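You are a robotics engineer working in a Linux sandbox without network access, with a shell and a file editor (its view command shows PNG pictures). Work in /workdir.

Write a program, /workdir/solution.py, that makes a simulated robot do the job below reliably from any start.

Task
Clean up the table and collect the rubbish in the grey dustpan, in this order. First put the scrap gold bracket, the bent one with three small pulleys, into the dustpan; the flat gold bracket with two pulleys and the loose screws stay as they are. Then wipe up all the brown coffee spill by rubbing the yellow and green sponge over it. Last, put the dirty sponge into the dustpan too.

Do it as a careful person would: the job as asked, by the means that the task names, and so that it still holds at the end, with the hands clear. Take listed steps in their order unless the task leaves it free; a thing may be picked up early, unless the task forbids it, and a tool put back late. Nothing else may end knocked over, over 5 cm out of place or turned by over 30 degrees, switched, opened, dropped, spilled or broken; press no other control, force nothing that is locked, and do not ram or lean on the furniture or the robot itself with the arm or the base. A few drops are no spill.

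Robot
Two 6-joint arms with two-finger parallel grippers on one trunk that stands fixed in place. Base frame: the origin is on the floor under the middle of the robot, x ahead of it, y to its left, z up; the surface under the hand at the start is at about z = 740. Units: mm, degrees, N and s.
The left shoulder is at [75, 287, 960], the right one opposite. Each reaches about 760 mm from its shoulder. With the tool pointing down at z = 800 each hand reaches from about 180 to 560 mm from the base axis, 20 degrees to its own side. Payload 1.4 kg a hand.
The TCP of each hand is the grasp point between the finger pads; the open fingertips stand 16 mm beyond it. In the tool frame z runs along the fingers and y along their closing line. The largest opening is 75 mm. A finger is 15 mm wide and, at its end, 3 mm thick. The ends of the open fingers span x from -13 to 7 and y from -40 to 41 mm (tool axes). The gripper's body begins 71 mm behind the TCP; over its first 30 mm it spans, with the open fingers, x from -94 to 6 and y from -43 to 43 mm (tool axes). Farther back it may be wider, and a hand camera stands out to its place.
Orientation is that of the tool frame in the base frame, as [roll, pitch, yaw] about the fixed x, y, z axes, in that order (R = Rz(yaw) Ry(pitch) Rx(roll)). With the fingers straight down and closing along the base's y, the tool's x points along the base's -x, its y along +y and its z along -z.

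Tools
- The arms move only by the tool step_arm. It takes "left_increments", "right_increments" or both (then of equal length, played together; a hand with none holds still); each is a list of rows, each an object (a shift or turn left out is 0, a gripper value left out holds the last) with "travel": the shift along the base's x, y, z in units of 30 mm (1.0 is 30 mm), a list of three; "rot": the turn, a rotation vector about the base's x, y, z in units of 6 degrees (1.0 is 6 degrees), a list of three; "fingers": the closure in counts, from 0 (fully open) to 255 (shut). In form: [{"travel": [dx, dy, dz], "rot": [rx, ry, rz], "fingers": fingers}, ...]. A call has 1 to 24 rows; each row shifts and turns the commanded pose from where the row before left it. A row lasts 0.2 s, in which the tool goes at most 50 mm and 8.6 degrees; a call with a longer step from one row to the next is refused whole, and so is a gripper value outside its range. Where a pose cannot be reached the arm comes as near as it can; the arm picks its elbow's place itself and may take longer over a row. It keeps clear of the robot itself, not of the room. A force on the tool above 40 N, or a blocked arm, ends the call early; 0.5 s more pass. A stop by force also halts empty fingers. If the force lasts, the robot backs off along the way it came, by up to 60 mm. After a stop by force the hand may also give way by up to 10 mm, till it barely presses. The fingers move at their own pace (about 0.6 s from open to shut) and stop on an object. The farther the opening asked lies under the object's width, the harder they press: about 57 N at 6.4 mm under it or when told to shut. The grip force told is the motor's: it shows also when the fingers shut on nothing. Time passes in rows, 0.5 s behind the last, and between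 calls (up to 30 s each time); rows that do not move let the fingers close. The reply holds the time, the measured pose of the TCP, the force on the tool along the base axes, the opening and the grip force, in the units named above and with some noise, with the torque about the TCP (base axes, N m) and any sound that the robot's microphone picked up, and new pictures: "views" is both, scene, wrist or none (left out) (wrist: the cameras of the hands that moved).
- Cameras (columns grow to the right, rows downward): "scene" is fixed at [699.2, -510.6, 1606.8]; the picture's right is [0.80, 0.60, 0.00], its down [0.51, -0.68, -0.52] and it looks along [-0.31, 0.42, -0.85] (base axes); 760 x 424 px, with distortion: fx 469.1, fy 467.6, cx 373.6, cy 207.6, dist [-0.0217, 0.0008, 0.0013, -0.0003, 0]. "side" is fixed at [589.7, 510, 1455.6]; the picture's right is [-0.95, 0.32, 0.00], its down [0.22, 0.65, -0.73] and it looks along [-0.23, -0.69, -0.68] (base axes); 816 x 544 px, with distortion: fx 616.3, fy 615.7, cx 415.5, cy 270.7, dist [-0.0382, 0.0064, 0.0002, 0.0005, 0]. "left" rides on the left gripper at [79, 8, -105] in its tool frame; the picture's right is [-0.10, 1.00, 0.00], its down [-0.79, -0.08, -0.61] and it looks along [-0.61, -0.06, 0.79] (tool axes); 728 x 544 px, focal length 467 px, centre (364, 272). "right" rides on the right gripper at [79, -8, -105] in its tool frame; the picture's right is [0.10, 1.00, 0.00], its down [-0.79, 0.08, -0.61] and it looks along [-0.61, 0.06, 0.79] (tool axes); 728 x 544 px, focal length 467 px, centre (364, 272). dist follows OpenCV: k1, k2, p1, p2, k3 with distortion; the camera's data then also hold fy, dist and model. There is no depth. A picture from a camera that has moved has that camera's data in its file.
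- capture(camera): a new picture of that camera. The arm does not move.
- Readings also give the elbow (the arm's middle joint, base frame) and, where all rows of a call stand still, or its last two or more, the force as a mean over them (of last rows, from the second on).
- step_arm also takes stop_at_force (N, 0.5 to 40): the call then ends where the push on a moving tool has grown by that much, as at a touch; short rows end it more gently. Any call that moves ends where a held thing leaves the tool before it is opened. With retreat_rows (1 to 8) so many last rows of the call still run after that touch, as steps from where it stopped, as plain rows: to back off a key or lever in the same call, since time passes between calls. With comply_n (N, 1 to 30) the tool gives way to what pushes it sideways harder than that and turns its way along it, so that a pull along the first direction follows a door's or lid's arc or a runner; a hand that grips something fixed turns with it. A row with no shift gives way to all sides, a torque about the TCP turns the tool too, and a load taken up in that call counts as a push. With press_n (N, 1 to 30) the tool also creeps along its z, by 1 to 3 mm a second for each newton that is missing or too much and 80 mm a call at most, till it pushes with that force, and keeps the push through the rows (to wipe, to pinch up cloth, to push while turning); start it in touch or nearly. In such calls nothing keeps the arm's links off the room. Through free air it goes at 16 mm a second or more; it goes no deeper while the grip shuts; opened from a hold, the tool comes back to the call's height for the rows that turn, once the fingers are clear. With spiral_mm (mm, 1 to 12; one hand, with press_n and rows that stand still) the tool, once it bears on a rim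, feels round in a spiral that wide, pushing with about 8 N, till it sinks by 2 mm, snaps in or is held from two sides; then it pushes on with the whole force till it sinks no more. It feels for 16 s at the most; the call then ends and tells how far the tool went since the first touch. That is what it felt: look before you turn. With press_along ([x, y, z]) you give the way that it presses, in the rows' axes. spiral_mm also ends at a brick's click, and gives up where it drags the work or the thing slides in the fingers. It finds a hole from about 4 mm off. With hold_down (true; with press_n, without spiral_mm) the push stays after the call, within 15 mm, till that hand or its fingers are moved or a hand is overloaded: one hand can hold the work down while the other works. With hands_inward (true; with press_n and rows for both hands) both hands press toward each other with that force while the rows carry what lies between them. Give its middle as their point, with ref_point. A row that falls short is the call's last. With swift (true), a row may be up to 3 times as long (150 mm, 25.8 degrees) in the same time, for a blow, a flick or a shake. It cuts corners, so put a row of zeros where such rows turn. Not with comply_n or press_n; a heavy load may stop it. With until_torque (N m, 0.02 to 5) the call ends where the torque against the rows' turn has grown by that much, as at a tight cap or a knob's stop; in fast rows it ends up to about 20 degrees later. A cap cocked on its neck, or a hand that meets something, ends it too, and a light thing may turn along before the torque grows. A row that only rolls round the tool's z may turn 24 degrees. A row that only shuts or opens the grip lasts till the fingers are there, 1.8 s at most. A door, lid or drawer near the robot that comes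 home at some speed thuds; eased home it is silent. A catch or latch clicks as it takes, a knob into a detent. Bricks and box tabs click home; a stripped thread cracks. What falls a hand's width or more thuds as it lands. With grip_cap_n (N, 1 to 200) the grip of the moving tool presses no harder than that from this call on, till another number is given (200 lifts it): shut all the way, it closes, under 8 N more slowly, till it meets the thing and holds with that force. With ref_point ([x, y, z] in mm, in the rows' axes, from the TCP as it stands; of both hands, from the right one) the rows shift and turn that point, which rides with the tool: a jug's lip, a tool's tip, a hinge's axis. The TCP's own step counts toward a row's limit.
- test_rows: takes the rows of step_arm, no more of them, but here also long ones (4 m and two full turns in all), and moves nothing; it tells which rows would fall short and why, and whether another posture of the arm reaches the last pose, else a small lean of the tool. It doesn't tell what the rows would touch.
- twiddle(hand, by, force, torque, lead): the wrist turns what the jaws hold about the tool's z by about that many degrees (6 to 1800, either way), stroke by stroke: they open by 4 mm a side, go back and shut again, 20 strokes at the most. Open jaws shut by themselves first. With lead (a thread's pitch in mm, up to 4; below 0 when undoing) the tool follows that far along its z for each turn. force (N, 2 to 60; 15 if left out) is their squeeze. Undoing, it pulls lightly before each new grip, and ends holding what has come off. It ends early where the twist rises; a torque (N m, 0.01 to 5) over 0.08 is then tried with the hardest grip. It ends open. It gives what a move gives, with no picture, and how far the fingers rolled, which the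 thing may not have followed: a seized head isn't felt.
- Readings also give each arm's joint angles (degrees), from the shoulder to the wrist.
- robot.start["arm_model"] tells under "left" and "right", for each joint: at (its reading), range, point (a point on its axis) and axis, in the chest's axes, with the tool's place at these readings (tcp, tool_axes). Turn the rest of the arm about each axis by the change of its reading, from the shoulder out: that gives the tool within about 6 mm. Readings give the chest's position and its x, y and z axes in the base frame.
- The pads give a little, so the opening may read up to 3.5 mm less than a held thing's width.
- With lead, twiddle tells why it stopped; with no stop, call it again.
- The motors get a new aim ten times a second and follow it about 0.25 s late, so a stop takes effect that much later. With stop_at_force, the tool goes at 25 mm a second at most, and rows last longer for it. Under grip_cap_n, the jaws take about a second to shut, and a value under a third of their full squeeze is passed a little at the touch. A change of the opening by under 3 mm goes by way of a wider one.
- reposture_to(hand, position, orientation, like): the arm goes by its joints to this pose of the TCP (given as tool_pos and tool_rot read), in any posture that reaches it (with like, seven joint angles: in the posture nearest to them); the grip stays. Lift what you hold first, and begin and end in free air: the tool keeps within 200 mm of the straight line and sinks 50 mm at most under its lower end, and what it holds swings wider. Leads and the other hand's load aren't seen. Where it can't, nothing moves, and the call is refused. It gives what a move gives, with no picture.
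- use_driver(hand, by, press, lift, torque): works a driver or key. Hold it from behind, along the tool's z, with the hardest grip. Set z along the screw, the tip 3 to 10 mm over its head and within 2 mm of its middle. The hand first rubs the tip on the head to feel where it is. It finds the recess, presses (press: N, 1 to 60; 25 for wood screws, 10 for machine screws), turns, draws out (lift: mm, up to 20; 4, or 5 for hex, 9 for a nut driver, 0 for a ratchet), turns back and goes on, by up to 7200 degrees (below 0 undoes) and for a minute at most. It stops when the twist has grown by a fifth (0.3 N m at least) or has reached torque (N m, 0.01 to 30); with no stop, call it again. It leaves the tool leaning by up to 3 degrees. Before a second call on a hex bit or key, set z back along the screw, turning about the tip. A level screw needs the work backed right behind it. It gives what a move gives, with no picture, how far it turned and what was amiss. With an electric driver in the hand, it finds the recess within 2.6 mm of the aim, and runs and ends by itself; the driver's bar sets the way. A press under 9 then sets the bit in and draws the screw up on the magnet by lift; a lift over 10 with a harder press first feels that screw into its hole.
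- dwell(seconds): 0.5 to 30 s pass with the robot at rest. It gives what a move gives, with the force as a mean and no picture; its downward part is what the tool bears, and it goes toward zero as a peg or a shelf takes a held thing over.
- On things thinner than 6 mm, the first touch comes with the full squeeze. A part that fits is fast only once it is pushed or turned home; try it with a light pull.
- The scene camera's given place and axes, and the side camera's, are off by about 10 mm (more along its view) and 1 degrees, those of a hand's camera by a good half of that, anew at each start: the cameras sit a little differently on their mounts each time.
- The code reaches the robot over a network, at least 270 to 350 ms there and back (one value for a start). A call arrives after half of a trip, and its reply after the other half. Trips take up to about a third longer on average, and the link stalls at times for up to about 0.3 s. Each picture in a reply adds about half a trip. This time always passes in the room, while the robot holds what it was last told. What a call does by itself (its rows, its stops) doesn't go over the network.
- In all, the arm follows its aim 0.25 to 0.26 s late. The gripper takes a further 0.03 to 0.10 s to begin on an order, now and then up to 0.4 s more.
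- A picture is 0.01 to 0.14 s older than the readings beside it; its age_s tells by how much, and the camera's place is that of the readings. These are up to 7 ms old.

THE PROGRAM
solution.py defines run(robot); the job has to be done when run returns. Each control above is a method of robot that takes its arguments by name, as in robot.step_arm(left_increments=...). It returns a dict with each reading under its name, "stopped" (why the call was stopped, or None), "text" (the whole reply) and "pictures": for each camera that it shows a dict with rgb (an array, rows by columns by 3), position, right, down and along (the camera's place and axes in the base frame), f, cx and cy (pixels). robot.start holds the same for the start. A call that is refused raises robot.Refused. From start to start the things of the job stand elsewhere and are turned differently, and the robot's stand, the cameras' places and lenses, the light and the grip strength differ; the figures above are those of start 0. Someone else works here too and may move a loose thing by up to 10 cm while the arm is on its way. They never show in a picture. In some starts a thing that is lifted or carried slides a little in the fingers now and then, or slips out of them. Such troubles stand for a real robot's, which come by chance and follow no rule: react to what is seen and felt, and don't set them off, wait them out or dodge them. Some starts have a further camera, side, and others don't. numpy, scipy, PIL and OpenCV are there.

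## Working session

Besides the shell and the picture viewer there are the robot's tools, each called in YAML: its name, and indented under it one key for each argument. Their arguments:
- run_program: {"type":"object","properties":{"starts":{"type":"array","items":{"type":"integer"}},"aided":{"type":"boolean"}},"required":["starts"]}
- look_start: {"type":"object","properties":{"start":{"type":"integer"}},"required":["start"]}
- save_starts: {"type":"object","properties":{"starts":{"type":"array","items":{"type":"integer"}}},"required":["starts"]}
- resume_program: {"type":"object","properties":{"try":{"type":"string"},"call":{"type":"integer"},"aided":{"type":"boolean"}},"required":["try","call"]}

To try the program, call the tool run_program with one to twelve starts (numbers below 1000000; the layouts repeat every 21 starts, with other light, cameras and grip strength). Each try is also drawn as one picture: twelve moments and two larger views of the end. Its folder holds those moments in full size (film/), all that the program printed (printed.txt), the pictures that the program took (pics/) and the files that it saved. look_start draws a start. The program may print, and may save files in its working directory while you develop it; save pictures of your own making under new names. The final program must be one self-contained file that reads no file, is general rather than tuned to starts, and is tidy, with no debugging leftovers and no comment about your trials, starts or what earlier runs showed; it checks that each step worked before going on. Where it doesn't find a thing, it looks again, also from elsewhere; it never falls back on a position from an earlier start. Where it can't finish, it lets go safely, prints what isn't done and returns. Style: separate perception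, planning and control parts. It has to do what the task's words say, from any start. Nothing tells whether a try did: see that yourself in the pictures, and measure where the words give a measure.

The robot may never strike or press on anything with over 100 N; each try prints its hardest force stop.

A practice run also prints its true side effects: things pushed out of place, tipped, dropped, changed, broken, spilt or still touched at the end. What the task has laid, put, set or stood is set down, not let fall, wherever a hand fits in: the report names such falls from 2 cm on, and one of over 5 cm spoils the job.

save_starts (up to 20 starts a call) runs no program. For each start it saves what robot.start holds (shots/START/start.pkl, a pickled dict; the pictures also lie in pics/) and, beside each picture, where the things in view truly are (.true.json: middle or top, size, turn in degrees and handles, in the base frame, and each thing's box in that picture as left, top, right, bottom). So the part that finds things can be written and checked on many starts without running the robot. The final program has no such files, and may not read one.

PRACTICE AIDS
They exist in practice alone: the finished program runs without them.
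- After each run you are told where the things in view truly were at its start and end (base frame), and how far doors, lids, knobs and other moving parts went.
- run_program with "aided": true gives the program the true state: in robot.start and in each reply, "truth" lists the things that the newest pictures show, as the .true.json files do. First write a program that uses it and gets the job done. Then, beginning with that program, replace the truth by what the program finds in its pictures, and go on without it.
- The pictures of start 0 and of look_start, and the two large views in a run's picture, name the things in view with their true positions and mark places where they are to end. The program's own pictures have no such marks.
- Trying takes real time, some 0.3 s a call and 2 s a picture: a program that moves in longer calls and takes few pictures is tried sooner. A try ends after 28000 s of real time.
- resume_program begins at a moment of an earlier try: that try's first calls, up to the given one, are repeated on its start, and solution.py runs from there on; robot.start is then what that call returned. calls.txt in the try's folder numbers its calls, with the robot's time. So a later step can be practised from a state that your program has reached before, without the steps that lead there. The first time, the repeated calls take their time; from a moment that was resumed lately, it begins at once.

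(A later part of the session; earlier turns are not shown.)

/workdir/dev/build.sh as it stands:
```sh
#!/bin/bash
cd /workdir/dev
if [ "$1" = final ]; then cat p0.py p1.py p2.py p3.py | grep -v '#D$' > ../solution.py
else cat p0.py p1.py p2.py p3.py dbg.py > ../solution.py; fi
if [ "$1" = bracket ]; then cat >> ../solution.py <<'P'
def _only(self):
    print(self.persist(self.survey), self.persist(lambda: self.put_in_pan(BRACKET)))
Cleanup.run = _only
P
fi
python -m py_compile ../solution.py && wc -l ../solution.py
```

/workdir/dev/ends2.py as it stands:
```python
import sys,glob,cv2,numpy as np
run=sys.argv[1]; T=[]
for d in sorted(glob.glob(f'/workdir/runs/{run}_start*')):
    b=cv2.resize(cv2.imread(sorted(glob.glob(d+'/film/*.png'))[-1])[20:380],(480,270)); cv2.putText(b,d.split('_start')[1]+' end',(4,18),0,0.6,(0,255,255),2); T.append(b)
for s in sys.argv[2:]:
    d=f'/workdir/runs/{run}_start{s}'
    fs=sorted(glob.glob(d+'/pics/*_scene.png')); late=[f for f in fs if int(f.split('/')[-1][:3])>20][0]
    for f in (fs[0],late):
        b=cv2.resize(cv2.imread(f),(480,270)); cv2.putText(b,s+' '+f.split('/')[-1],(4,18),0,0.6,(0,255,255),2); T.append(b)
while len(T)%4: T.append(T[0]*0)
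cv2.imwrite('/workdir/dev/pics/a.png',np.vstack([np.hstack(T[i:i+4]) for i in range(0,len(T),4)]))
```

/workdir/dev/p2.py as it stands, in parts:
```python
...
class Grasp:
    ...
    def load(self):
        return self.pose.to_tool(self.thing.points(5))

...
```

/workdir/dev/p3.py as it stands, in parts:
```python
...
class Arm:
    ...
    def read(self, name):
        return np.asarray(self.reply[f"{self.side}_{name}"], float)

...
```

run_program:
  starts: [197,20147,20168,20189,20210,20231,20252,20273,20294,20315]
  aided: true

```text
start 197: the program ran to its end; ended at 111 s after 63 calls; force stops 0; side effects: pulley bracket corner is still touched; pulley bracket corner pulley3 is still touched; dust sponge was laid on the spill, not wiped over it; picture: runs/089_start197/film.png
truly, at the start (base frame, mm): three pulley bracket middle [677.0, -112.0, 753.0], turned -44.0 degrees; dustpan middle [445.0, -232.0, 772.0], turned -90.0 degrees; sponge middle [432.0, 188.0, 756.0]; dial cord pulley middle [620.0, 122.0, 749.0], turned to -0.0 degrees (shut 0.0, open 360.0); 13 mm flat washer middle [623.0, 29.0, 740.0], turned -39.0 degrees; two pulley bracket middle [630.0, 110.0, 746.0], turned -90.0 degrees; dial pointer carriage middle [638.0, 79.0, 747.0], turned -86.0 degrees
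truly, at the end (base frame, mm): three pulley bracket middle [670.0, -113.0, 794.0], turned -41.0 degrees; dustpan middle [445.0, -232.0, 772.0], turned -90.0 degrees; sponge middle [432.0, 188.0, 756.0]; dial cord pulley middle [662.0, -117.0, 797.0], turned to -0.3 degrees (shut 0.0, open 360.0); dial cord pulley middle [666.0, -108.0, 788.0], turned to -0.1 degrees (shut 0.0, open 360.0); dial cord pulley middle [654.0, -97.0, 785.0], turned to 29.6 degrees (shut 0.0, open 360.0); 6 mm pan head screw middle [649.0, -59.0, 742.0], turned -87.0 degrees; snapped dial cord middle [648.0, -47.0, 750.0]; 6 mm pan head screw middle [672.0, -48.0, 742.0], turned 72.0 degrees; 8 mm pan head screw middle [692.0, -54.0, 742.0], turned -72.0 degrees; 6 mm pan head screw middle [668.0, -43.0, 742.0], turned 88.0 degrees; snapped dial cord middle [701.0, -48.0, 749.0]; 5 mm pan head screw middle [660.0, -39.0, 742.0], turned 15.0 degrees; 6 mm pan head screw middle [681.0, -40.0, 742.0], turned 58.0 degrees; 5 mm pan head screw middle [664.0, -34.0, 742.0], turned 73.0 degrees; 5 mm pan head screw middle [636.0, -37.0, 742.0], turned -81.0 degrees
truly, parts that move: dial cord pulley turns from 0 (shut) to 360 (open) degrees: -0 at the start, -0 to -0 on the way, -0 at the end; dial cord pulley turns from 0 (shut) to 360 (open) degrees: -0 at the start, -0 to -0 on the way, -0 at the end; dial cord pulley turns from 0 (shut) to 360 (open) degrees: -0 at the start, -0 to -0 on the way, -0 at the end; dial cord pulley turns from 0 (shut) to 360 (open) degrees: 1.7 at the start, 1.7 to 1.7 on the way, 1.7 at the end; dial cord pulley turns from 0 (shut) to 360 (open) degrees: 0 at the start, 0 to 0 on the way, 0 at the end; parts scale tare button slides from 0 (shut) to 2 (open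) mm: -0 at the start, -0 to -0 on the way, -0 at the end; dial cord pulley turns from 0 (shut) to 360 (open) degrees: -0 at the start, -0 to -0 on the way, -0 at the end; dial cord pulley turns from 0 (shut) to 360 (open) degrees: -0.3 at the start, -0.3 to -0.3 on the way, -0.3 at the end
56.0 [-26.  16. -45.] | pinch [([679, -109, 753], -41.0), ([649, -48, 753], None)] 29.8 | up [([670, -113, 794], -41.0), ([648, -47, 750], None)] 29.0 |

start 20147: the program ran to its end; ended at 94 s after 49 calls; force stops 0; side effects: pulley bracket corner is still touched; pulley bracket corner pulley3 is still touched; dust sponge was laid on the spill, not wiped over it; picture: runs/089_start20147/film.png
truly, at the start (base frame, mm): three pulley bracket middle [677.0, -112.0, 753.0], turned -44.0 degrees; dustpan middle [445.0, -232.0, 772.0], turned -90.0 degrees; sponge middle [432.0, 188.0, 756.0]; dial cord pulley middle [620.0, 122.0, 749.0], turned to -0.0 degrees (shut 0.0, open 360.0); two pulley bracket middle [629.0, 110.0, 746.0], turned -90.0 degrees; 13 mm flat washer middle [623.0, 29.0, 740.0], turned -39.0 degrees
truly, at the end (base frame, mm): three pulley bracket middle [669.0, -117.0, 793.0], turned -43.0 degrees; dustpan middle [445.0, -232.0, 772.0], turned -90.0 degrees; sponge middle [432.0, 188.0, 756.0]; dial cord pulley middle [662.0, -121.0, 797.0], turned to -0.3 degrees (shut 0.0, open 360.0); dial cord pulley middle [666.0, -112.0, 788.0], turned to -0.1 degrees (shut 0.0, open 360.0); dial cord pulley middle [655.0, -101.0, 785.0], turned to 3.5 degrees (shut 0.0, open 360.0); 6 mm pan head screw middle [648.0, -60.0, 742.0], turned -143.0 degrees; snapped dial cord middle [646.0, -48.0, 750.0]; 8 mm pan head screw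 middle [692.0, -53.0, 742.0], turned -72.0 degrees; 6 mm pan head screw middle [672.0, -48.0, 742.0], turned 72.0 degrees; snapped dial cord middle [700.0, -49.0, 748.0]; 6 mm pan head screw middle [668.0, -43.0, 742.0], turned 88.0 degrees; 5 mm pan head screw middle [660.0, -39.0, 742.0], turned 15.0 degrees; 6 mm pan head screw middle [681.0, -39.0, 742.0], turned 58.0 degrees; 5 mm pan head screw middle [664.0, -34.0, 742.0], turned 73.0 degrees; 5 mm pan head screw middle [636.0, -37.0, 742.0], turned -81.0 degrees
truly, parts that move: dial cord pulley turns from 0 (shut) to 360 (open) degrees: -0 at the start, -0 to -0 on the way, -0 at the end; dial cord pulley turns from 0 (shut) to 360 (open) degrees: -0 at the start, -0 to -0 on the way, -0 at the end; dial cord pulley turns from 0 (shut) to 360 (open) degrees: -0 at the start, -0 to -0 on the way, -0 at the end; dial cord pulley turns from 0 (shut) to 360 (open) degrees: 1.7 at the start, 1.7 to 1.7 on the way, 1.7 at the end; dial cord pulley turns from 0 (shut) to 360 (open) degrees: 0 at the start, 0 to 0 on the way, 0 at the end; dial cord pulley turns from 0 (shut) to 360 (open) degrees: -0 at the start, -0 to -0 on the way, -0 at the end; parts scale tare button slides from 0 (shut) to 2 (open) mm: -0 at the start, -0 to -0 on the way, -0 at the end; dial cord pulley turns from 0 (shut) to 360 (open) degrees: -0.2 at the start, -0.2 to -0.2 on the way, -0.2 at the end
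56.0 [-26.7  16.  -40. ] | pinch [([678, -114, 753], -43.0), ([645, -48, 753], None)] 29.6 | up [([669, -117, 793], -43.0), ([646, -48, 750], None)] 29.5 |

start 20168: the program ran to its end; ended at 92 s after 49 calls; force stops 0; side effects: pulley bracket corner is still touched; pulley bracket corner pulley3 is still touched; dust sponge was laid on the spill, not wiped over it; picture: runs/089_start20168/film.png
truly, at the start (base frame, mm): three pulley bracket middle [677.0, -112.0, 753.0], turned -44.0 degrees; dustpan middle [445.0, -232.0, 772.0], turned -90.0 degrees; sponge middle [432.0, 188.0, 756.0]; 8 mm pan head screw middle [606.0, 53.0, 746.0], turned 52.0 degrees; dial cord pulley middle [620.0, 122.0, 749.0], turned to -0.0 degrees (shut 0.0, open 360.0); 7 mm pan head screw middle [604.0, 37.0, 742.0], turned 114.0 degrees; two pulley bracket middle [629.0, 110.0, 746.0], turned -90.0 degrees; sorting tray middle [628.0, -335.0, 750.0], turned -90.0 degrees; 13 mm flat washer middle [623.0, 29.0, 740.0], turned -39.0 degrees; dial pointer carriage middle [638.0, 79.0, 747.0], turned -86.0 degrees; 7 mm pan head screw middle [637.0, 63.0, 742.0], turned 6.0 degrees; dial cord pulley middle [649.0, 101.0, 749.0], turned to -0.0 degrees (shut 0.0, open 360.0); dial cord pulley middle [669.0, -116.0, 756.0], turned to 0.0 degrees (shut 0.0, open 360.0); split washer middle [629.0, -16.0, 740.0], turned -28.0 degrees; dial cord pulley middle [663.0, -96.0, 744.0], turned to 1.7 degrees (shut 0.0, open 360.0); snapped dial cord middle [647.0, -46.0, 751.0]
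truly, at the end (base frame, mm): three pulley bracket middle [668.0, -115.0, 792.0], turned -44.0 degrees; dustpan middle [445.0, -232.0, 772.0], turned -90.0 degrees; sponge middle [432.0, 188.0, 756.0]; dial cord pulley middle [660.0, -119.0, 795.0], turned to -0.2 degrees (shut 0.0, open 360.0); dial cord pulley middle [664.0, -110.0, 786.0], turned to -0.0 degrees (shut 0.0, open 360.0); dial cord pulley middle [653.0, -99.0, 784.0], turned to 15.3 degrees (shut 0.0, open 360.0); 6 mm pan head screw middle [648.0, -60.0, 742.0], turned -144.0 degrees; snapped dial cord middle [646.0, -48.0, 750.0]; 8 mm pan head screw middle [692.0, -53.0, 742.0], turned -72.0 degrees; 6 mm pan head screw middle [672.0, -48.0, 742.0], turned 72.0 degrees; snapped dial cord middle [699.0, -50.0, 749.0]; 6 mm pan head screw middle [668.0, -43.0, 742.0], turned 88.0 degrees; 5 mm pan head screw middle [660.0, -39.0, 742.0], turned 15.0 degrees; 6 mm pan head screw middle [681.0, -39.0, 742.0], turned 58.0 degrees; 5 mm pan head screw middle [664.0, -34.0, 742.0], turned 73.0 degrees; 5 mm pan head screw middle [636.0, -37.0, 742.0], turned -81.0 degrees
truly, parts that move: dial cord pulley turns from 0 (shut) to 360 (open) degrees: -0 at the start, -0 to -0 on the way, -0 at the end; dial cord pulley turns from 0 (shut) to 360 (open) degrees: -0 at the start, -0 to -0 on the way, -0 at the end; dial cord pulley turns from 0 (shut) to 360 (open) degrees: 0 at the start, 0 to 0 on the way, 0 at the end; dial cord pulley turns from 0 (shut) to 360 (open) degrees: 1.7 at the start, 1.7 to 1.7 on the way, 1.7 at the end; dial cord pulley turns from 0 (shut) to 360 (open) degrees: -0 at the start, -0 to -0 on the way, -0 at the end; parts scale tare button slides from 0 (shut) to 2 (open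) mm: -0 at the start, -0 to -0 on the way, -0 at the end; dial cord pulley turns from 0 (shut) to 360 (open) degrees: -0 at the start, -0 to -0 on the way, -0 at the end; dial cord pulley turns from 0 (shut) to 360 (open) degrees: -0.1 at the start, -0.1 to -0.1 on the way, -0.1 at the end
56.0 [-26.3  16.  -45. ] | pinch [([678, -111, 753], -44.0), ([697, -49, 759], None)] 29.9 | up [([668, -115, 792], -44.0), ([646, -48, 750], None)] 29.5 |

start 20189: the program ran to its end; ended at 108 s after 64 calls; force stops 0; side effects: pulley bracket corner is still touched; dust sponge was laid on the spill, not wiped over it; picture: runs/089_start20189/film.png
truly, at the start (base frame, mm): three pulley bracket middle [677.0, -112.0, 753.0], turned -44.0 degrees; dustpan middle [445.0, -232.0, 772.0], turned -90.0 degrees; sponge middle [432.0, 188.0, 756.0]; dial cord pulley middle [620.0, 122.0, 749.0], turned to -0.0 degrees (shut 0.0, open 360.0); two pulley bracket middle [630.0, 110.0, 746.0], turned -90.0 degrees; dial pointer carriage middle [638.0, 79.0, 747.0], turned -86.0 degrees; dial cord pulley middle [650.0, 101.0, 749.0], turned to -0.0 degrees (shut 0.0, open 360.0); snapped dial cord middle [647.0, -46.0, 751.0]; dial cord pulley middle [669.0, -116.0, 756.0], turned to 0.0 degrees (shut 0.0, open 360.0); dial cord pulley middle [663.0, -96.0, 744.0], turned to 1.7 degrees (shut 0.0, open 360.0); 12.8 mm crowned washer middle [661.0, 48.0, 740.0], turned -73.0 degrees; dial cord pulley middle [674.0, -107.0, 747.0], turned to -0.0 degrees (shut 0.0, open 360.0)
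truly, at the end (base frame, mm): three pulley bracket middle [666.0, -117.0, 795.0], turned -43.0 degrees; dustpan middle [445.0, -232.0, 772.0], turned -90.0 degrees; sponge middle [432.0, 188.0, 756.0]; dial cord pulley middle [658.0, -121.0, 793.0], turned to -0.5 degrees (shut 0.0, open 360.0); dial cord pulley middle [665.0, -109.0, 791.0], turned to 0.8 degrees (shut 0.0, open 360.0); dial cord pulley middle [655.0, -97.0, 788.0], turned to 9.7 degrees (shut 0.0, open 360.0); 6 mm pan head screw middle [648.0, -60.0, 742.0], turned -146.0 degrees; 8 mm pan head screw middle [692.0, -54.0, 742.0], turned -72.0 degrees; snapped dial cord middle [700.0, -49.0, 748.0]; 6 mm pan head screw middle [672.0, -48.0, 742.0], turned 72.0 degrees; snapped dial cord middle [647.0, -47.0, 750.0]; 6 mm pan head screw middle [668.0, -43.0, 742.0], turned 88.0 degrees; 6 mm pan head screw middle [681.0, -40.0, 742.0], turned 58.0 degrees; 5 mm pan head screw middle [660.0, -39.0, 742.0], turned 15.0 degrees; 5 mm pan head screw middle [664.0, -34.0, 742.0], turned 73.0 degrees; 6 mm pan head screw middle [701.0, -36.0, 742.0], turned -92.0 degrees
truly, parts that move: dial cord pulley turns from 0 (shut) to 360 (open) degrees: -0 at the start, -0 to -0 on the way, -0 at the end; dial cord pulley turns from 0 (shut) to 360 (open) degrees: -0 at the start, -0 to -0 on the way, -0 at the end; dial cord pulley turns from 0 (shut) to 360 (open) degrees: 0 at the start, 0 to 0 on the way, 0 at the end; dial cord pulley turns from 0 (shut) to 360 (open) degrees: 1.7 at the start, 1.7 to 1.7 on the way, 1.7 at the end; dial cord pulley turns from 0 (shut) to 360 (open) degrees: -0 at the start, -0 to -0 on the way, -0 at the end; dial cord pulley turns from 0 (shut) to 360 (open) degrees: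 -0 at the start, -0 to -0 on the way, -0 at the end; parts scale tare button slides from 0 (shut) to 2 (open) mm: -0 at the start, -0 to -0 on the way, -0 at the end; dial cord pulley turns from 0 (shut) to 360 (open) degrees: -0.6 at the start, -0.6 to -0.6 on the way, -0.6 at the end
40.0 [-62.5  35.   -6. ] | pinch [([679, -115, 753], -43.0), ([700, -49, 748], None)] 13.4 | up [([666, -117, 795], -43.0), ([700, -49, 748], None)] 8.4 |

start 20210: the program ran to its end; ended at 95 s after 51 calls; force stops 0; side effects: pulley bracket corner is still touched; pulley bracket corner pulley3 is still touched; dust sponge was laid on the spill, not wiped over it; picture: runs/089_start20210/film.png
truly, at the start (base frame, mm): three pulley bracket middle [677.0, -112.0, 753.0], turned -44.0 degrees; dustpan middle [445.0, -232.0, 772.0], turned -90.0 degrees; sponge middle [432.0, 188.0, 756.0]; dial cord pulley middle [620.0, 122.0, 749.0], turned to -0.0 degrees (shut 0.0, open 360.0); two pulley bracket middle [630.0, 110.0, 746.0], turned -90.0 degrees; dial pointer carriage middle [638.0, 79.0, 747.0], turned -86.0 degrees
truly, at the end (base frame, mm): three pulley bracket middle [668.0, -116.0, 794.0], turned -43.0 degrees; dustpan middle [445.0, -232.0, 772.0], turned -90.0 degrees; sponge middle [432.0, 188.0, 756.0]; dial cord pulley middle [660.0, -120.0, 798.0], turned to -0.1 degrees (shut 0.0, open 360.0); dial cord pulley middle [665.0, -111.0, 788.0], turned to 0.1 degrees (shut 0.0, open 360.0); dial cord pulley middle [653.0, -100.0, 786.0], turned to -5.1 degrees (shut 0.0, open 360.0); 6 mm pan head screw middle [648.0, -61.0, 742.0], turned -143.0 degrees; snapped dial cord middle [646.0, -46.0, 750.0]; 6 mm pan head screw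 middle [672.0, -48.0, 742.0], turned 72.0 degrees; 8 mm pan head screw middle [692.0, -54.0, 742.0], turned -72.0 degrees; snapped dial cord middle [700.0, -49.0, 748.0]; 6 mm pan head screw middle [668.0, -43.0, 742.0], turned 88.0 degrees; 5 mm pan head screw middle [660.0, -39.0, 742.0], turned 15.0 degrees; 6 mm pan head screw middle [681.0, -40.0, 742.0], turned 58.0 degrees; 5 mm pan head screw middle [636.0, -37.0, 742.0], turned -81.0 degrees; 6 mm pan head screw middle [639.0, -32.0, 742.0], turned -65.0 degrees
truly, parts that move: dial cord pulley turns from 0 (shut) to 360 (open) degrees: -0 at the start, -0 to -0 on the way, -0 at the end; dial cord pulley turns from 0 (shut) to 360 (open) degrees: -0 at the start, -0 to -0 on the way, -0 at the end; dial cord pulley turns from 0 (shut) to 360 (open) degrees: 1.7 at the start, 1.7 to 4.1 on the way, 4.1 at the end; dial cord pulley turns from 0 (shut) to 360 (open) degrees: 0 at the start, 0 to 0 on the way, 0 at the end; dial cord pulley turns from 0 (shut) to 360 (open) degrees: -0 at the start, -0 to -0 on the way, -0 at the end; dial cord pulley turns from 0 (shut) to 360 (open) degrees: -0 at the start, -0 to -0 on the way, -0 at the end; parts scale tare button slides from 0 (shut) to 2 (open) mm: -0 at the start, -0 to -0 on the way, -0 at the end; dial cord pulley turns from 0 (shut) to 360 (open) degrees: -0 at the start, -0.1 to -0 on the way, -0.1 at the end
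56.0 [-26.1  16.  -45. ] | pinch [([678, -112, 753], -43.0), ([646, -47, 754], None)] 29.8 | up [([668, -116, 794], -43.0), ([646, -46, 750], None)] 28.9 |

start 20231: the program ran to its end; ended at 90 s after 49 calls; force stops 0; side effects: pulley bracket corner is still touched; pulley bracket corner pulley3 is still touched; dust sponge was laid on the spill, not wiped over it; picture: runs/089_start20231/film.png
truly, at the start (base frame, mm): three pulley bracket middle [677.0, -112.0, 753.0], turned -44.0 degrees; dustpan middle [445.0, -232.0, 772.0], turned -90.0 degrees; sponge middle [432.0, 188.0, 756.0]; dial cord pulley middle [620.0, 122.0, 749.0], turned to -0.0 degrees (shut 0.0, open 360.0); two pulley bracket middle [630.0, 110.0, 746.0], turned -90.0 degrees; 13 mm flat washer middle [623.0, 29.0, 740.0], turned -39.0 degrees
truly, at the end (base frame, mm): three pulley bracket middle [668.0, -116.0, 792.0], turned -44.0 degrees; dustpan middle [445.0, -232.0, 772.0], turned -90.0 degrees; sponge middle [432.0, 188.0, 756.0]; dial cord pulley middle [661.0, -119.0, 796.0], turned to -0.1 degrees (shut 0.0, open 360.0); dial cord pulley middle [665.0, -111.0, 786.0], turned to 0.0 degrees (shut 0.0, open 360.0); dial cord pulley middle [654.0, -99.0, 784.0], turned to 0.9 degrees (shut 0.0, open 360.0); 6 mm pan head screw middle [648.0, -59.0, 742.0], turned -147.0 degrees; snapped dial cord middle [646.0, -46.0, 750.0]; 6 mm pan head screw middle [672.0, -48.0, 742.0], turned 72.0 degrees; 8 mm pan head screw middle [692.0, -54.0, 742.0], turned -72.0 degrees; 6 mm pan head screw middle [668.0, -43.0, 742.0], turned 88.0 degrees; snapped dial cord middle [700.0, -49.0, 748.0]; 5 mm pan head screw middle [660.0, -39.0, 742.0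], turned 15.0 degrees; 6 mm pan head screw middle [681.0, -40.0, 742.0], turned 58.0 degrees; 5 mm pan head screw middle [664.0, -34.0, 742.0], turned 73.0 degrees; 5 mm pan head screw middle [636.0, -37.0, 742.0], turned -81.0 degrees
truly, parts that move: dial cord pulley turns from 0 (shut) to 360 (open) degrees: -0 at the start, -0 to -0 on the way, -0 at the end; dial cord pulley turns from 0 (shut) to 360 (open) degrees: -0 at the start, -0 to -0 on the way, -0 at the end; dial cord pulley turns from 0 (shut) to 360 (open) degrees: -0 at the start, -0 to -0 on the way, -0 at the end; dial cord pulley turns from 0 (shut) to 360 (open) degrees: 1.7 at the start, 1.7 to 1.7 on the way, 1.7 at the end; dial cord pulley turns from 0 (shut) to 360 (open) degrees: 0 at the start, 0 to 0 on the way, 0 at the end; dial cord pulley turns from 0 (shut) to 360 (open) degrees: -0 at the start, -0 to -0 on the way, -0 at the end; parts scale tare button slides from 0 (shut) to 2 (open) mm: -0 at the start, -0 to -0 on the way, -0 at the end; dial cord pulley turns from 0 (shut) to 360 (open) degrees: -0 at the start, -0.1 to -0 on the way, -0.1 at the end
56.0 [-25.1  16.  -45. ] | pinch [([678, -112, 753], -44.0), ([645, -47, 753], None)] 29.8 | up [([668, -115, 792], -44.0), ([646, -46, 750], None)] 29.2 |

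start 20252: the program ran to its end; ended at 93 s after 49 calls; force stops 0; side effects: pulley bracket corner is still touched; pulley bracket corner pulley3 is still touched; dust sponge was laid on the spill, not wiped over it; picture: runs/089_start20252/film.png
truly, at the start (base frame, mm): three pulley bracket middle [677.0, -112.0, 753.0], turned -44.0 degrees; dustpan middle [445.0, -232.0, 772.0], turned -90.0 degrees; sponge middle [432.0, 188.0, 756.0]; dial cord pulley middle [620.0, 122.0, 749.0], turned to -0.0 degrees (shut 0.0, open 360.0); 8 mm pan head screw middle [606.0, 53.0, 746.0], turned 52.0 degrees; 12.2 mm crowned washer middle [607.0, 52.0, 743.0], turned -19.0 degrees; 7 mm pan head screw middle [598.0, 28.0, 742.0], turned -36.0 degrees; 7 mm pan head screw middle [604.0, 37.0, 742.0], turned 114.0 degrees; sorting tray middle [628.0, -335.0, 750.0], turned -90.0 degrees; two pulley bracket middle [629.0, 110.0, 746.0], turned -90.0 degrees; 6 mm pan head screw middle [623.0, 62.0, 742.0], turned 42.0 degrees; dial pointer carriage middle [638.0, 79.0, 747.0], turned -86.0 degrees; 13 mm flat washer middle [623.0, 29.0, 740.0], turned -39.0 degrees; 7 mm pan head screw middle [637.0, 63.0, 742.0], turned 6.0 degrees; dial cord pulley middle [649.0, 101.0, 749.0], turned to -0.0 degrees (shut 0.0, open 360.0); dial cord pulley middle [669.0, -116.0, 756.0], turned to 0.0 degrees (shut 0.0, open 360.0)
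truly, at the end (base frame, mm): three pulley bracket middle [670.0, -116.0, 793.0], turned -43.0 degrees; dustpan middle [445.0, -232.0, 772.0], turned -90.0 degrees; sponge middle [432.0, 188.0, 756.0]; dial cord pulley middle [662.0, -120.0, 796.0], turned to -0.1 degrees (shut 0.0, open 360.0); dial cord pulley middle [667.0, -111.0, 787.0], turned to 0.4 degrees (shut 0.0, open 360.0); dial cord pulley middle [655.0, -100.0, 784.0], turned to 7.6 degrees (shut 0.0, open 360.0); 6 mm pan head screw middle [649.0, -60.0, 742.0], turned -80.0 degrees; snapped dial cord middle [647.0, -48.0, 750.0]; 6 mm pan head screw middle [672.0, -48.0, 742.0], turned 72.0 degrees; 8 mm pan head screw middle [692.0, -53.0, 742.0], turned -72.0 degrees; 6 mm pan head screw middle [668.0, -43.0, 742.0], turned 88.0 degrees; snapped dial cord middle [700.0, -49.0, 748.0]; 5 mm pan head screw middle [660.0, -39.0, 742.0], turned 15.0 degrees; 6 mm pan head screw middle [681.0, -39.0, 742.0], turned 58.0 degrees; 5 mm pan head screw middle [664.0, -34.0, 742.0], turned 73.0 degrees; 5 mm pan head screw middle [636.0, -37.0, 742.0], turned -81.0 degrees
truly, parts that move: dial cord pulley turns from 0 (shut) to 360 (open) degrees: -0 at the start, -0 to -0 on the way, -0 at the end; dial cord pulley turns from 0 (shut) to 360 (open) degrees: -0 at the start, -0 to -0 on the way, -0 at the end; dial cord pulley turns from 0 (shut) to 360 (open) degrees: 0 at the start, 0 to 0 on the way, 0 at the end; dial cord pulley turns from 0 (shut) to 360 (open) degrees: -0 at the start, -0 to -0 on the way, -0 at the end; dial cord pulley turns from 0 (shut) to 360 (open) degrees: 1.7 at the start, 1.7 to 1.7 on the way, 1.7 at the end; dial cord pulley turns from 0 (shut) to 360 (open) degrees: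 -0 at the start, -0 to -0 on the way, -0 at the end; dial cord pulley turns from 0 (shut) to 360 (open) degrees: -0.1 at the start, -0.1 to -0.1 on the way, -0.1 at the end; dial cord pulley turns from 0 (shut) to 360 (open) degrees: 0.4 at the start, 0.4 to 0.4 on the way, 0.4 at the end
56.0 [-25.9  16.  -45. ] | pinch [([678, -113, 753], -43.0), ([647, -48, 753], None)] 29.6 | up [([670, -116, 793], -43.0), ([647, -48, 750], None)] 29.2 |

start 20273: the program ran to its end; ended at 92 s after 49 calls; force stops 0; side effects: pulley bracket corner is still touched; pulley bracket corner pulley3 is still touched; dust sponge was laid on the spill, not wiped over it; picture: runs/089_start20273/film.png
truly, at the start (base frame, mm): three pulley bracket middle [677.0, -112.0, 753.0], turned -44.0 degrees; dustpan middle [445.0, -232.0, 772.0], turned -90.0 degrees; sponge middle [432.0, 188.0, 756.0]; dial cord pulley middle [620.0, 122.0, 749.0], turned to -0.0 degrees (shut 0.0, open 360.0); snapped dial cord middle [647.0, -46.0, 751.0]; two pulley bracket middle [630.0, 110.0, 746.0], turned -90.0 degrees; dial cord pulley middle [669.0, -116.0, 756.0], turned to 0.0 degrees (shut 0.0, open 360.0); dial pointer carriage middle [638.0, 79.0, 747.0], turned -86.0 degrees
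truly, at the end (base frame, mm): three pulley bracket middle [668.0, -116.0, 791.0], turned -44.0 degrees; dustpan middle [445.0, -232.0, 772.0], turned -90.0 degrees; sponge middle [432.0, 188.0, 756.0]; dial cord pulley middle [660.0, -119.0, 794.0], turned to -0.1 degrees (shut 0.0, open 360.0); dial cord pulley middle [665.0, -111.0, 785.0], turned to 0.0 degrees (shut 0.0, open 360.0); dial cord pulley middle [653.0, -100.0, 782.0], turned to -28.2 degrees (shut 0.0, open 360.0); 6 mm pan head screw middle [648.0, -60.0, 742.0], turned -146.0 degrees; snapped dial cord middle [646.0, -47.0, 750.0]; 6 mm pan head screw middle [672.0, -48.0, 742.0], turned 72.0 degrees; 8 mm pan head screw middle [692.0, -54.0, 742.0], turned -72.0 degrees; 6 mm pan head screw middle [668.0, -43.0, 742.0], turned 88.0 degrees; snapped dial cord middle [700.0, -49.0, 748.0]; 5 mm pan head screw middle [660.0, -39.0, 742.0], turned 15.0 degrees; 6 mm pan head screw middle [681.0, -40.0, 742.0], turned 58.0 degrees; 5 mm pan head screw middle [664.0, -34.0, 742.0], turned 73.0 degrees; 5 mm pan head screw middle [636.0, -37.0, 742.0], turned -81.0 degrees
truly, parts that move: dial cord pulley turns from 0 (shut) to 360 (open) degrees: -0 at the start, -0 to -0 on the way, -0 at the end; dial cord pulley turns from 0 (shut) to 360 (open) degrees: 0 at the start, 0 to 0 on the way, 0 at the end; dial cord pulley turns from 0 (shut) to 360 (open) degrees: -0 at the start, -0 to -0 on the way, -0 at the end; dial cord pulley turns from 0 (shut) to 360 (open) degrees: -0 at the start, -0 to -0 on the way, -0 at the end; dial cord pulley turns from 0 (shut) to 360 (open) degrees: 1.7 at the start, 1.7 to 1.7 on the way, 1.7 at the end; dial cord pulley turns from 0 (shut) to 360 (open) degrees: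 -0 at the start, -0 to -0 on the way, -0 at the end; parts scale tare button slides from 0 (shut) to 2 (open) mm: -0 at the start, -0 to -0 on the way, -0 at the end; dial cord pulley turns from 0 (shut) to 360 (open) degrees: -0.1 at the start, -0.1 to -0.1 on the way, -0.1 at the end
56.0 [-25.2  16.  -45. ] | pinch [([680, -111, 753], -44.0), ([645, -48, 753], None)] 29.7 | up [([668, -116, 791], -44.0), ([646, -47, 750], None)] 29.4 |

start 20294: the program ran to its end; ended at 92 s after 49 calls; force stops 0; side effects: pulley bracket corner is still touched; pulley bracket corner pulley3 is still touched; dust sponge was laid on the spill, not wiped over it; picture: runs/089_start20294/film.png
truly, at the start (base frame, mm): three pulley bracket middle [677.0, -112.0, 753.0], turned -44.0 degrees; dustpan middle [445.0, -232.0, 772.0], turned -90.0 degrees; sponge middle [432.0, 188.0, 756.0]; dial cord pulley middle [620.0, 122.0, 749.0], turned to -0.0 degrees (shut 0.0, open 360.0); snapped dial cord middle [647.0, -46.0, 751.0]; two pulley bracket middle [630.0, 110.0, 746.0], turned -90.0 degrees; dial cord pulley middle [669.0, -116.0, 756.0], turned to 0.0 degrees (shut 0.0, open 360.0)
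truly, at the end (base frame, mm): three pulley bracket middle [668.0, -117.0, 794.0], turned -42.0 degrees; dustpan middle [445.0, -232.0, 772.0], turned -90.0 degrees; sponge middle [432.0, 188.0, 756.0]; dial cord pulley middle [661.0, -121.0, 797.0], turned to -0.2 degrees (shut 0.0, open 360.0); dial cord pulley middle [665.0, -112.0, 788.0], turned to 0.1 degrees (shut 0.0, open 360.0); dial cord pulley middle [654.0, -101.0, 785.0], turned to -18.3 degrees (shut 0.0, open 360.0); 6 mm pan head screw middle [647.0, -61.0, 742.0], turned -149.0 degrees; snapped dial cord middle [645.0, -50.0, 750.0]; 6 mm pan head screw middle [672.0, -48.0, 742.0], turned 72.0 degrees; 8 mm pan head screw middle [692.0, -54.0, 742.0], turned -72.0 degrees; 6 mm pan head screw middle [668.0, -43.0, 742.0], turned 88.0 degrees; snapped dial cord middle [700.0, -49.0, 748.0]; 5 mm pan head screw middle [660.0, -39.0, 742.0], turned 15.0 degrees; 6 mm pan head screw middle [681.0, -40.0, 742.0], turned 58.0 degrees; 5 mm pan head screw middle [664.0, -34.0, 742.0], turned 73.0 degrees; 5 mm pan head screw middle [636.0, -37.0, 742.0], turned -81.0 degrees
truly, parts that move: dial cord pulley turns from 0 (shut) to 360 (open) degrees: -0 at the start, -0 to -0 on the way, -0 at the end; dial cord pulley turns from 0 (shut) to 360 (open) degrees: 0 at the start, 0 to 0 on the way, 0 at the end; dial cord pulley turns from 0 (shut) to 360 (open) degrees: -0 at the start, -0 to -0 on the way, -0 at the end; dial cord pulley turns from 0 (shut) to 360 (open) degrees: -0 at the start, -0 to -0 on the way, -0 at the end; dial cord pulley turns from 0 (shut) to 360 (open) degrees: 1.7 at the start, 1.7 to 1.7 on the way, 1.7 at the end; dial cord pulley turns from 0 (shut) to 360 (open) degrees: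 -0 at the start, -0 to -0 on the way, -0 at the end; parts scale tare button slides from 0 (shut) to 2 (open) mm: -0 at the start, -0 to -0 on the way, -0 at the end; dial cord pulley turns from 0 (shut) to 360 (open) degrees: -0.2 at the start, -0.2 to -0.2 on the way, -0.2 at the end
56.0 [-26.2  16.  -45. ] | pinch [([678, -114, 753], -42.0), ([646, -49, 752], None)] 29.8 | up [([668, -117, 794], -42.0), ([645, -50, 750], None)] 28.9 |

start 20315: the program ran to its end; ended at 92 s after 49 calls; force stops 0; side effects: pulley bracket corner is still touched; pulley bracket corner pulley3 is still touched; dust sponge was laid on the spill, not wiped over it; picture: runs/089_start20315/film.png
truly, at the start (base frame, mm): three pulley bracket middle [677.0, -112.0, 753.0], turned -44.0 degrees; dustpan middle [445.0, -232.0, 772.0], turned -90.0 degrees; sponge middle [432.0, 188.0, 756.0]; 7 mm pan head screw middle [592.0, 27.0, 742.0], turned -39.0 degrees; 7 mm pan head screw middle [598.0, 28.0, 742.0], turned -36.0 degrees; 5 mm pan head screw middle [620.0, -5.0, 742.0], turned 107.0 degrees; 5 mm pan head screw middle [603.0, 31.0, 742.0], turned 174.0 degrees; 5 mm pan head screw middle [599.0, 40.0, 742.0], turned 68.0 degrees; 8 mm pan head screw middle [606.0, 53.0, 746.0], turned 52.0 degrees; 7 mm pan head screw middle [604.0, 36.0, 742.0], turned 114.0 degrees; split washer middle [629.0, -16.0, 740.0], turned -28.0 degrees; snapped dial cord middle [647.0, -46.0, 751.0]; 12.2 mm crowned washer middle [607.0, 52.0, 743.0], turned -19.0 degrees; 6 mm pan head screw middle [612.0, 29.0, 742.0], turned -112.0 degrees; 7 mm pan head screw middle [627.0, -5.0, 742.0], turned 147.0 degrees; 6 mm pan head screw middle [617.0, 31.0,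 742.0], turned 79.0 degrees
truly, at the end (base frame, mm): three pulley bracket middle [669.0, -116.0, 796.0], turned -43.0 degrees; dustpan middle [445.0, -232.0, 772.0], turned -90.0 degrees; sponge middle [432.0, 188.0, 756.0]; dial cord pulley middle [661.0, -119.0, 799.0], turned to -0.4 degrees (shut 0.0, open 360.0); dial cord pulley middle [665.0, -111.0, 790.0], turned to -0.0 degrees (shut 0.0, open 360.0); dial cord pulley middle [654.0, -100.0, 788.0], turned to 4.5 degrees (shut 0.0, open 360.0); 6 mm pan head screw middle [647.0, -61.0, 742.0], turned -149.0 degrees; snapped dial cord middle [646.0, -46.0, 750.0]; 6 mm pan head screw middle [672.0, -48.0, 742.0], turned 72.0 degrees; 8 mm pan head screw middle [692.0, -54.0, 742.0], turned -72.0 degrees; 6 mm pan head screw middle [668.0, -43.0, 742.0], turned 88.0 degrees; snapped dial cord middle [700.0, -49.0, 748.0]; 5 mm pan head screw middle [660.0, -39.0, 742.0], turned 15.0 degrees; 6 mm pan head screw middle [681.0, -40.0, 742.0], turned 58.0 degrees; 5 mm pan head screw middle [664.0, -34.0, 742.0], turned 73.0 degrees; 5 mm pan head screw middle [636.0, -37.0, 742.0], turned -81.0 degrees
truly, parts that move: dial cord pulley turns from 0 (shut) to 360 (open) degrees: -0 at the start, -0 to -0 on the way, -0 at the end; dial cord pulley turns from 0 (shut) to 360 (open) degrees: 0 at the start, 0 to 0 on the way, 0 at the end; dial cord pulley turns from 0 (shut) to 360 (open) degrees: 1.7 at the start, 1.7 to 2.7 on the way, 2.7 at the end; dial cord pulley turns from 0 (shut) to 360 (open) degrees: -0 at the start, -0 to -0 on the way, -0 at the end; dial cord pulley turns from 0 (shut) to 360 (open) degrees: -0.3 at the start, -0.3 to -0.3 on the way, -0.3 at the end; dial cord pulley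 turns from 0 (shut) to 360 (open) degrees: -0 at the start, -0 to -0 on the way, -0 at the end; dial cord pulley turns from 0 (shut) to 360 (open) degrees: 1.6 at the start, 1.6 to 1.6 on the way, 1.6 at the end; dial cord pulley turns from 0 (shut) to 360 (open) degrees: -0.4 at the start, -0.4 to -0.4 on the way, -0.4 at the end
56.0 [-26.  16. -45.] | pinch [([677, -113, 753], -43.0), ([645, -47, 753], None)] 29.8 | up [([669, -116, 796], -43.0), ([646, -46, 750], None)] 29.4 |
```

```bash
cd /workdir/dev; ./build.sh final; for r in ../runs/089_*; do echo "${r##*start} $(grep '# shove' $r/trace.txt | tr '\n' ' ')"; done
```

```text
1808 ../solution.py
197 # shove [-1.9 -3.9 -0. ] [-0.1  0.5  0. ] -1.87 False # shove [0.9 2.  0. ] [-0.1  0.5  0. ] 0.95 True 
20147 # shove [-0.7 -1.3 -0. ] [-0.1  0.5  0. ] -0.64 True 
20168 # shove [-0.5 -1.  -0. ] [-0.4  0.6  0. ] -0.44 True 
20189 # shove [-2.6 -1.4 -0. ] [0.2 0.5 0. ] -1.09 False # shove [-1.  -0.6 -0. ] [0.2 0.5 0. ] -0.44 True 
20210 # shove [-1.1 -2.2 -0. ] [-0.3  0.6  0. ] -0.98 True 
20231 # shove [-0.8 -1.6 -0. ] [0.  0.5 0. ] -0.86 True 
20252 # shove [-1.6 -3.4 -0. ] [-0.1  0.5  0. ] -1.49 True 
20273 # shove [0.  0.1 0. ] [-0.3  0.7  0. ] 0.03 True 
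20294 # shove [-1.4 -2.8 -0. ] [-0.1  0.6  0. ] -1.4 True 
20315 # shove [-0.7 -1.5 -0. ] [-0.3  0.7  0. ] -0.81 True 
```

```bash
cd /workdir/dev; cat > h4.py <<'E'
import pickle,glob,numpy as np,collections,sys
res=collections.defaultdict(list)
for d in sorted(glob.glob('../runs/%s/log.pkl'%sys.argv[1])):
    run=d.split('/')[2]; lay=int(run.split('start')[1])%21
    try: L=pickle.load(open(d,'rb'))
    except Exception: continue
    obs=[(k,o.get('right_width',75),[t for t in o.get('truth') or [] if any(w in t['name'] for w in ('screw','washer','spring','two pulley','carriage','nut'))]) for k,o in L if 'right' in o['pictures'] or 'left' in o['pictures']]
    if not any(T for _,_,T in obs): continue
    k0=next((k for k,w,T in obs if w<60),None)
    if k0 is None: continue
    before=[t for k,w,T in obs if k<=k0 for t in T]; after=[t for k,w,T in obs if k>k0 for t in T]
    out=set()
    for t in after:
        c=[b for b in before if b['name']==t['name']]
        if not c: continue
        b=min(c,key=lambda b:np.linalg.norm(np.subtract(b['centre'],t['centre']))); dd=np.linalg.norm(np.subtract(b['centre'],t['centre']))
        a=abs((t.get('yaw',0)-b.get('yaw',0)+180)%360-180)
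        if dd<9 and a>20: out.add((t['name'][:8],round(dd),round(a)))
    res[lay].append((run[:3],sorted(out)[-1:]))
for lay in sorted(res): print(lay,len(res[lay]),[r for r in res[lay] if r[1]])
E
python h4.py '0[2-8]*'
```

```text
0 1 [('053', [('5 mm pan', 9, 157)])]
1 1 []
4 10 [('021', [('5 mm pan', 6, 99)]), ('032', [('8 mm pan', 8, 152)]), ('032', [('6 mm pan', 8, 124)]), ('043', [('6 mm pan', 6, 136)]), ('043', [('6 mm pan', 5, 66)])]
8 22 [('021', [('6 mm pan', 3, 76)]), ('060', [('6 mm pan', 3, 77)]), ('060', [('6 mm pan', 3, 75)]), ('060', [('6 mm pan', 3, 78)]), ('089', [('6 mm pan', 3, 73)]), ('089', [('6 mm pan', 3, 77)])]
9 1 [('053', [('5 mm pan', 9, 157)])]
10 2 [('054', [('5 mm pan', 5, 69)])]
11 1 [('053', [('5 mm pan', 9, 92)])]
13 2 [('054', [('5 mm pan', 6, 58)])]
14 7 [('066', [('5 mm pan', 6, 32)]), ('067', [('5 mm pan', 9, 157)])]
```

```bash
cd /workdir/dev; cat > h4.py <<'E'
import pickle,glob,json,numpy as np,collections,sys
keep=lambda T:[t for t in T or [] if any(w in t['name'] for w in ('screw','washer','spring','two pulley','carriage','nut')) and 'driver' not in t['name']]
runs={};cat=collections.defaultdict(list)
for d in sorted(glob.glob('../runs/*/log.pkl')):
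    run=d.split('/')[2]; lay=int(run.split('start')[1])%21
    try: L=pickle.load(open(d,'rb')); obs=[(k,o.get('right_width',75),keep(o.get('truth'))) for k,o in L]
    except Exception: continue
    k0=next((k for k,w,T in obs if w<60),None)
    if k0 is None or not any(T for _,_,T in obs): continue
    cat[lay]+=[t for k,w,T in obs if k<=k0 for t in T]; runs[run]=(lay,[(k,t) for k,w,T in obs if k>k0 for t in T])
ALL=[t for v in cat.values() for t in v]
ALL=list({(t['name'],tuple(t['centre']),t.get('yaw')):t for t in ALL}.values())
print(len(ALL),{l:[t['centre'][:2] for t in v if t['name'].startswith('13 mm')][:1] for l,v in cat.items()})
res=collections.defaultdict(list)
for run,(lay,after) in runs.items():
    if run<sys.argv[1]: continue
    out=set(); first={}
    for k,t in after:
        c=[b for b in ALL if b['name']==t['name']]
        ang=lambda b:abs((t.get('yaw',0)-b.get('yaw',0)+180)%360-180); dist=lambda b:np.linalg.norm(np.subtract(b['centre'],t['centre']))
        if c and not any(dist(b)<4 and ang(b)<25 for b in c): out.add((t['name'][:4],*map(int,t['centre'][:2]),int(t.get('yaw',0))))
    res[lay].append((run[:3],sorted(out)[:3]))
for lay in sorted(res): print(lay,len(res[lay]),[r for r in res[lay] if r[1]])
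E
python h4.py 02
```

```text
233 {0: [[623.0, 29.0]], 2: [[623.0, 29.0]], 3: [[573.0, -21.0]], 7: [[573.0, 29.0]], 18: [[623.0, 29.0]], 8: [[623.0, 29.0]], 9: [[623.0, -21.0]], 4: [], 19: [[573.0, 29.0]], 20: [], 1: [], 10: [[623.0, -21.0]], 11: [[573.0, 29.0]], 13: [[623.0, 29.0]], 14: [[623.0, -21.0]]}
0 1 [('053', [('5 mm', 647, 18, 15), ('5 mm', 650, 8, -61)])]
1 1 []
4 10 [('021', [('6 mm', 655, -105, -138)]), ('021', [('6 mm', 654, -115, -150)]), ('032', [('6 mm', 664, -108, 81), ('6 mm', 684, -98, 73), ('dial', 681, -161, -40)]), ('032', [('5 mm', 680, -64, 174), ('6 mm', 676, -123, 169), ('6 mm', 686, -67, -111)]), ('032', [('5 mm', 643, -94, 74), ('6 mm', 670, -102, -151), ('6 mm', 695, -122, -37)]), ('032', [('5 mm', 664, -80, -55), ('5 mm', 667, -84, -117), ('5 mm', 668, -84, -114)]), ('043', [('6 mm', 658, -110, 1)]), ('043', [('6 mm', 652, -110, -22)]), ('043', [('6 mm', 651, -110, -92)])]
8 22 [('021', [('6 mm', 649, -60, -81)]), ('032', [('6 mm', 657, -59, -3)]), ('060', [('6 mm', 649, -60, -80)]), ('060', [('6 mm', 649, -60, -82)]), ('060', [('6 mm', 649, -60, -79)]), ('089', [('6 mm', 649, -59, -87), ('6 mm', 649, -59, -84)]), ('089', [('6 mm', 649, -60, -80)])]
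9 1 [('053', [('6 mm', 648, -67, -77), ('7 mm', 650, -56, -25), ('bagg', 819, -258, -90)])]
10 2 [('053', [('5 mm', 647, 8, 31), ('5 mm', 654, 9, 160), ('6 mm', 664, 8, -62)]), ('054', [('5 mm', 654, 9, 160), ('5 mm', 669, 9, 166), ('6 mm', 664, 8, -62)])]
11 1 [('053', [('5 mm', 563, 55, 162), ('5 mm', 579, 63, 180), ('5 mm', 591, 69, -32)])]
13 2 []
14 7 [('061', [('7 mm', 650, -56, -25)]), ('061', [('6 mm', 648, -67, -77), ('6 mm', 664, 8, -62)]), ('061', [('6 mm', 664, 8, -62)]), ('066', [('6 mm', 648, -67, -77)]), ('067', [('6 mm', 648, -67, -77), ('6 mm', 664, 8, -62), ('7 mm', 650, -56, -25)])]
```

```bash
cd /workdir/dev; python - <<'E'
s=open('h4.py').read()
s=s.replace("ALL=[t for v in cat.values() for t in v]","""OFF={3:(50,50),7:(50,0),9:(0,50),4:(0,50),19:(50,0),10:(0,50),11:(50,0),14:(0,50),0:(0,0),2:(0,0),18:(0,0),8:(0,0),13:(0,0)}
mv=lambda t,o:dict(t,centre=[t['centre'][0]+o[0],t['centre'][1]+o[1],t['centre'][2]])
ALL=[mv(t,OFF[l]) for l in OFF for t in cat[l]]; P={(t['name'],*t['centre'][:2]) for t in ALL}
for l in cat:
    OFF[l]=max([(a,b) for a in (-50,0,50) for b in (-50,0,50)],key=lambda o:sum((t['name'],*mv(t,o)['centre'][:2]) in P for t in cat[l]))
ALL=[mv(t,OFF[l]) for l in cat for t in cat[l]]
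runs={r:(l,[(k,mv(t,OFF[l])) for k,t in a if 'bagg' not in t['name']]) for r,(l,a) in runs.items()}
cnt=collections.defaultdict(set)
for r,(l,a) in runs.items():
    for k,t in a: cnt[(t['name'],t.get('yaw'))].add(l)
ALL+=[t for r,(l,a) in runs.items() for k,t in a if len(cnt[(t['name'],t.get('yaw'))]-{4,8})>1]""").replace("print(len(ALL),{l:","0 and print(len(ALL),{l:")
open('h4.py','w').write(s)
E
python h4.py 04; python - <<'E'
from PIL import Image, ImageDraw
import glob
c=Image.new('RGB',(4*480,2*360))
for j,r in enumerate(('080_start193','079_start172')):
    fs=sorted(glob.glob(f'../runs/{r}/pics/*_right.png'))[5:9]
    for i,f in enumerate(fs):
        im=Image.open(f).crop((124,0,604,360)); ImageDraw.Draw(im).text((5,5),r+f[-14:-10],fill=(255,0,255)); c.paste(im,(i*480,j*360))
c.save('pics/a.png')
E
```

```text
0 1 [('053', [('5 mm', 650, 8, -61)])]
4 4 [('043', [('6 mm', 658, -60, 1)]), ('043', [('6 mm', 652, -60, -22)])]
8 20 []
9 1 []
10 2 [('054', [('5 mm', 669, 59, 166)])]
11 1 []
13 2 []
14 7 []
```

View /workdir/dev/pics/a.png

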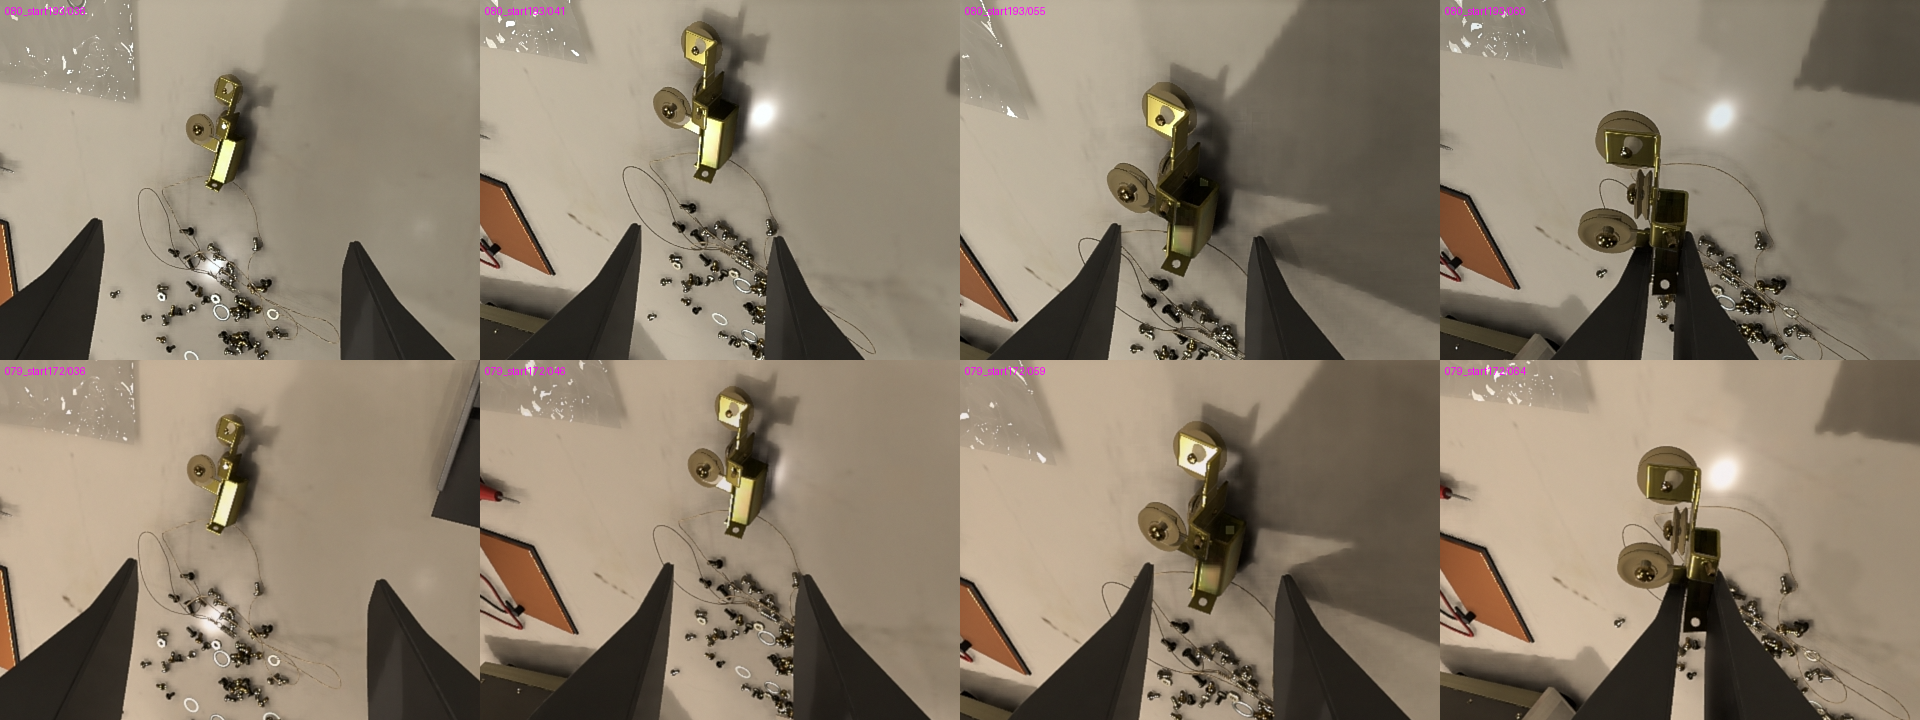

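```bash
cd /workdir/dev; ./build.sh final; mkdir -p bak/v090; cp p?.py dbg.py bak/v090/; cp ../solution.py bak/v090/final.py; diff bak/v080/final.py bak/v090/final.py; cd ..; python dev/ends2.py 080 196 198
```

```text
1808 ../solution.py
1560c1560
<         lead = np.zeros(3)
---
>         lead, snag = np.zeros(3), kind.may_cling * self.terrain().snag(grasp.thing)
1571,1572c1571,1574
<             along = miss - arm.pose.centring_shift(arm.pose.position + miss)
<             if np.linalg.norm(along) < grasp.grip.tolerance + attempt / 2:
---
>             # Closing fingers centre the thing; they must not shove it onto what lies against it.
>             shove = -arm.pose.centring_shift(arm.pose.position + miss)
>             between_pads = np.linalg.norm(miss + shove) < grasp.grip.tolerance + attempt / 2
>             if between_pads and shove @ snag < 1 + attempt ** 2 / 2:
```

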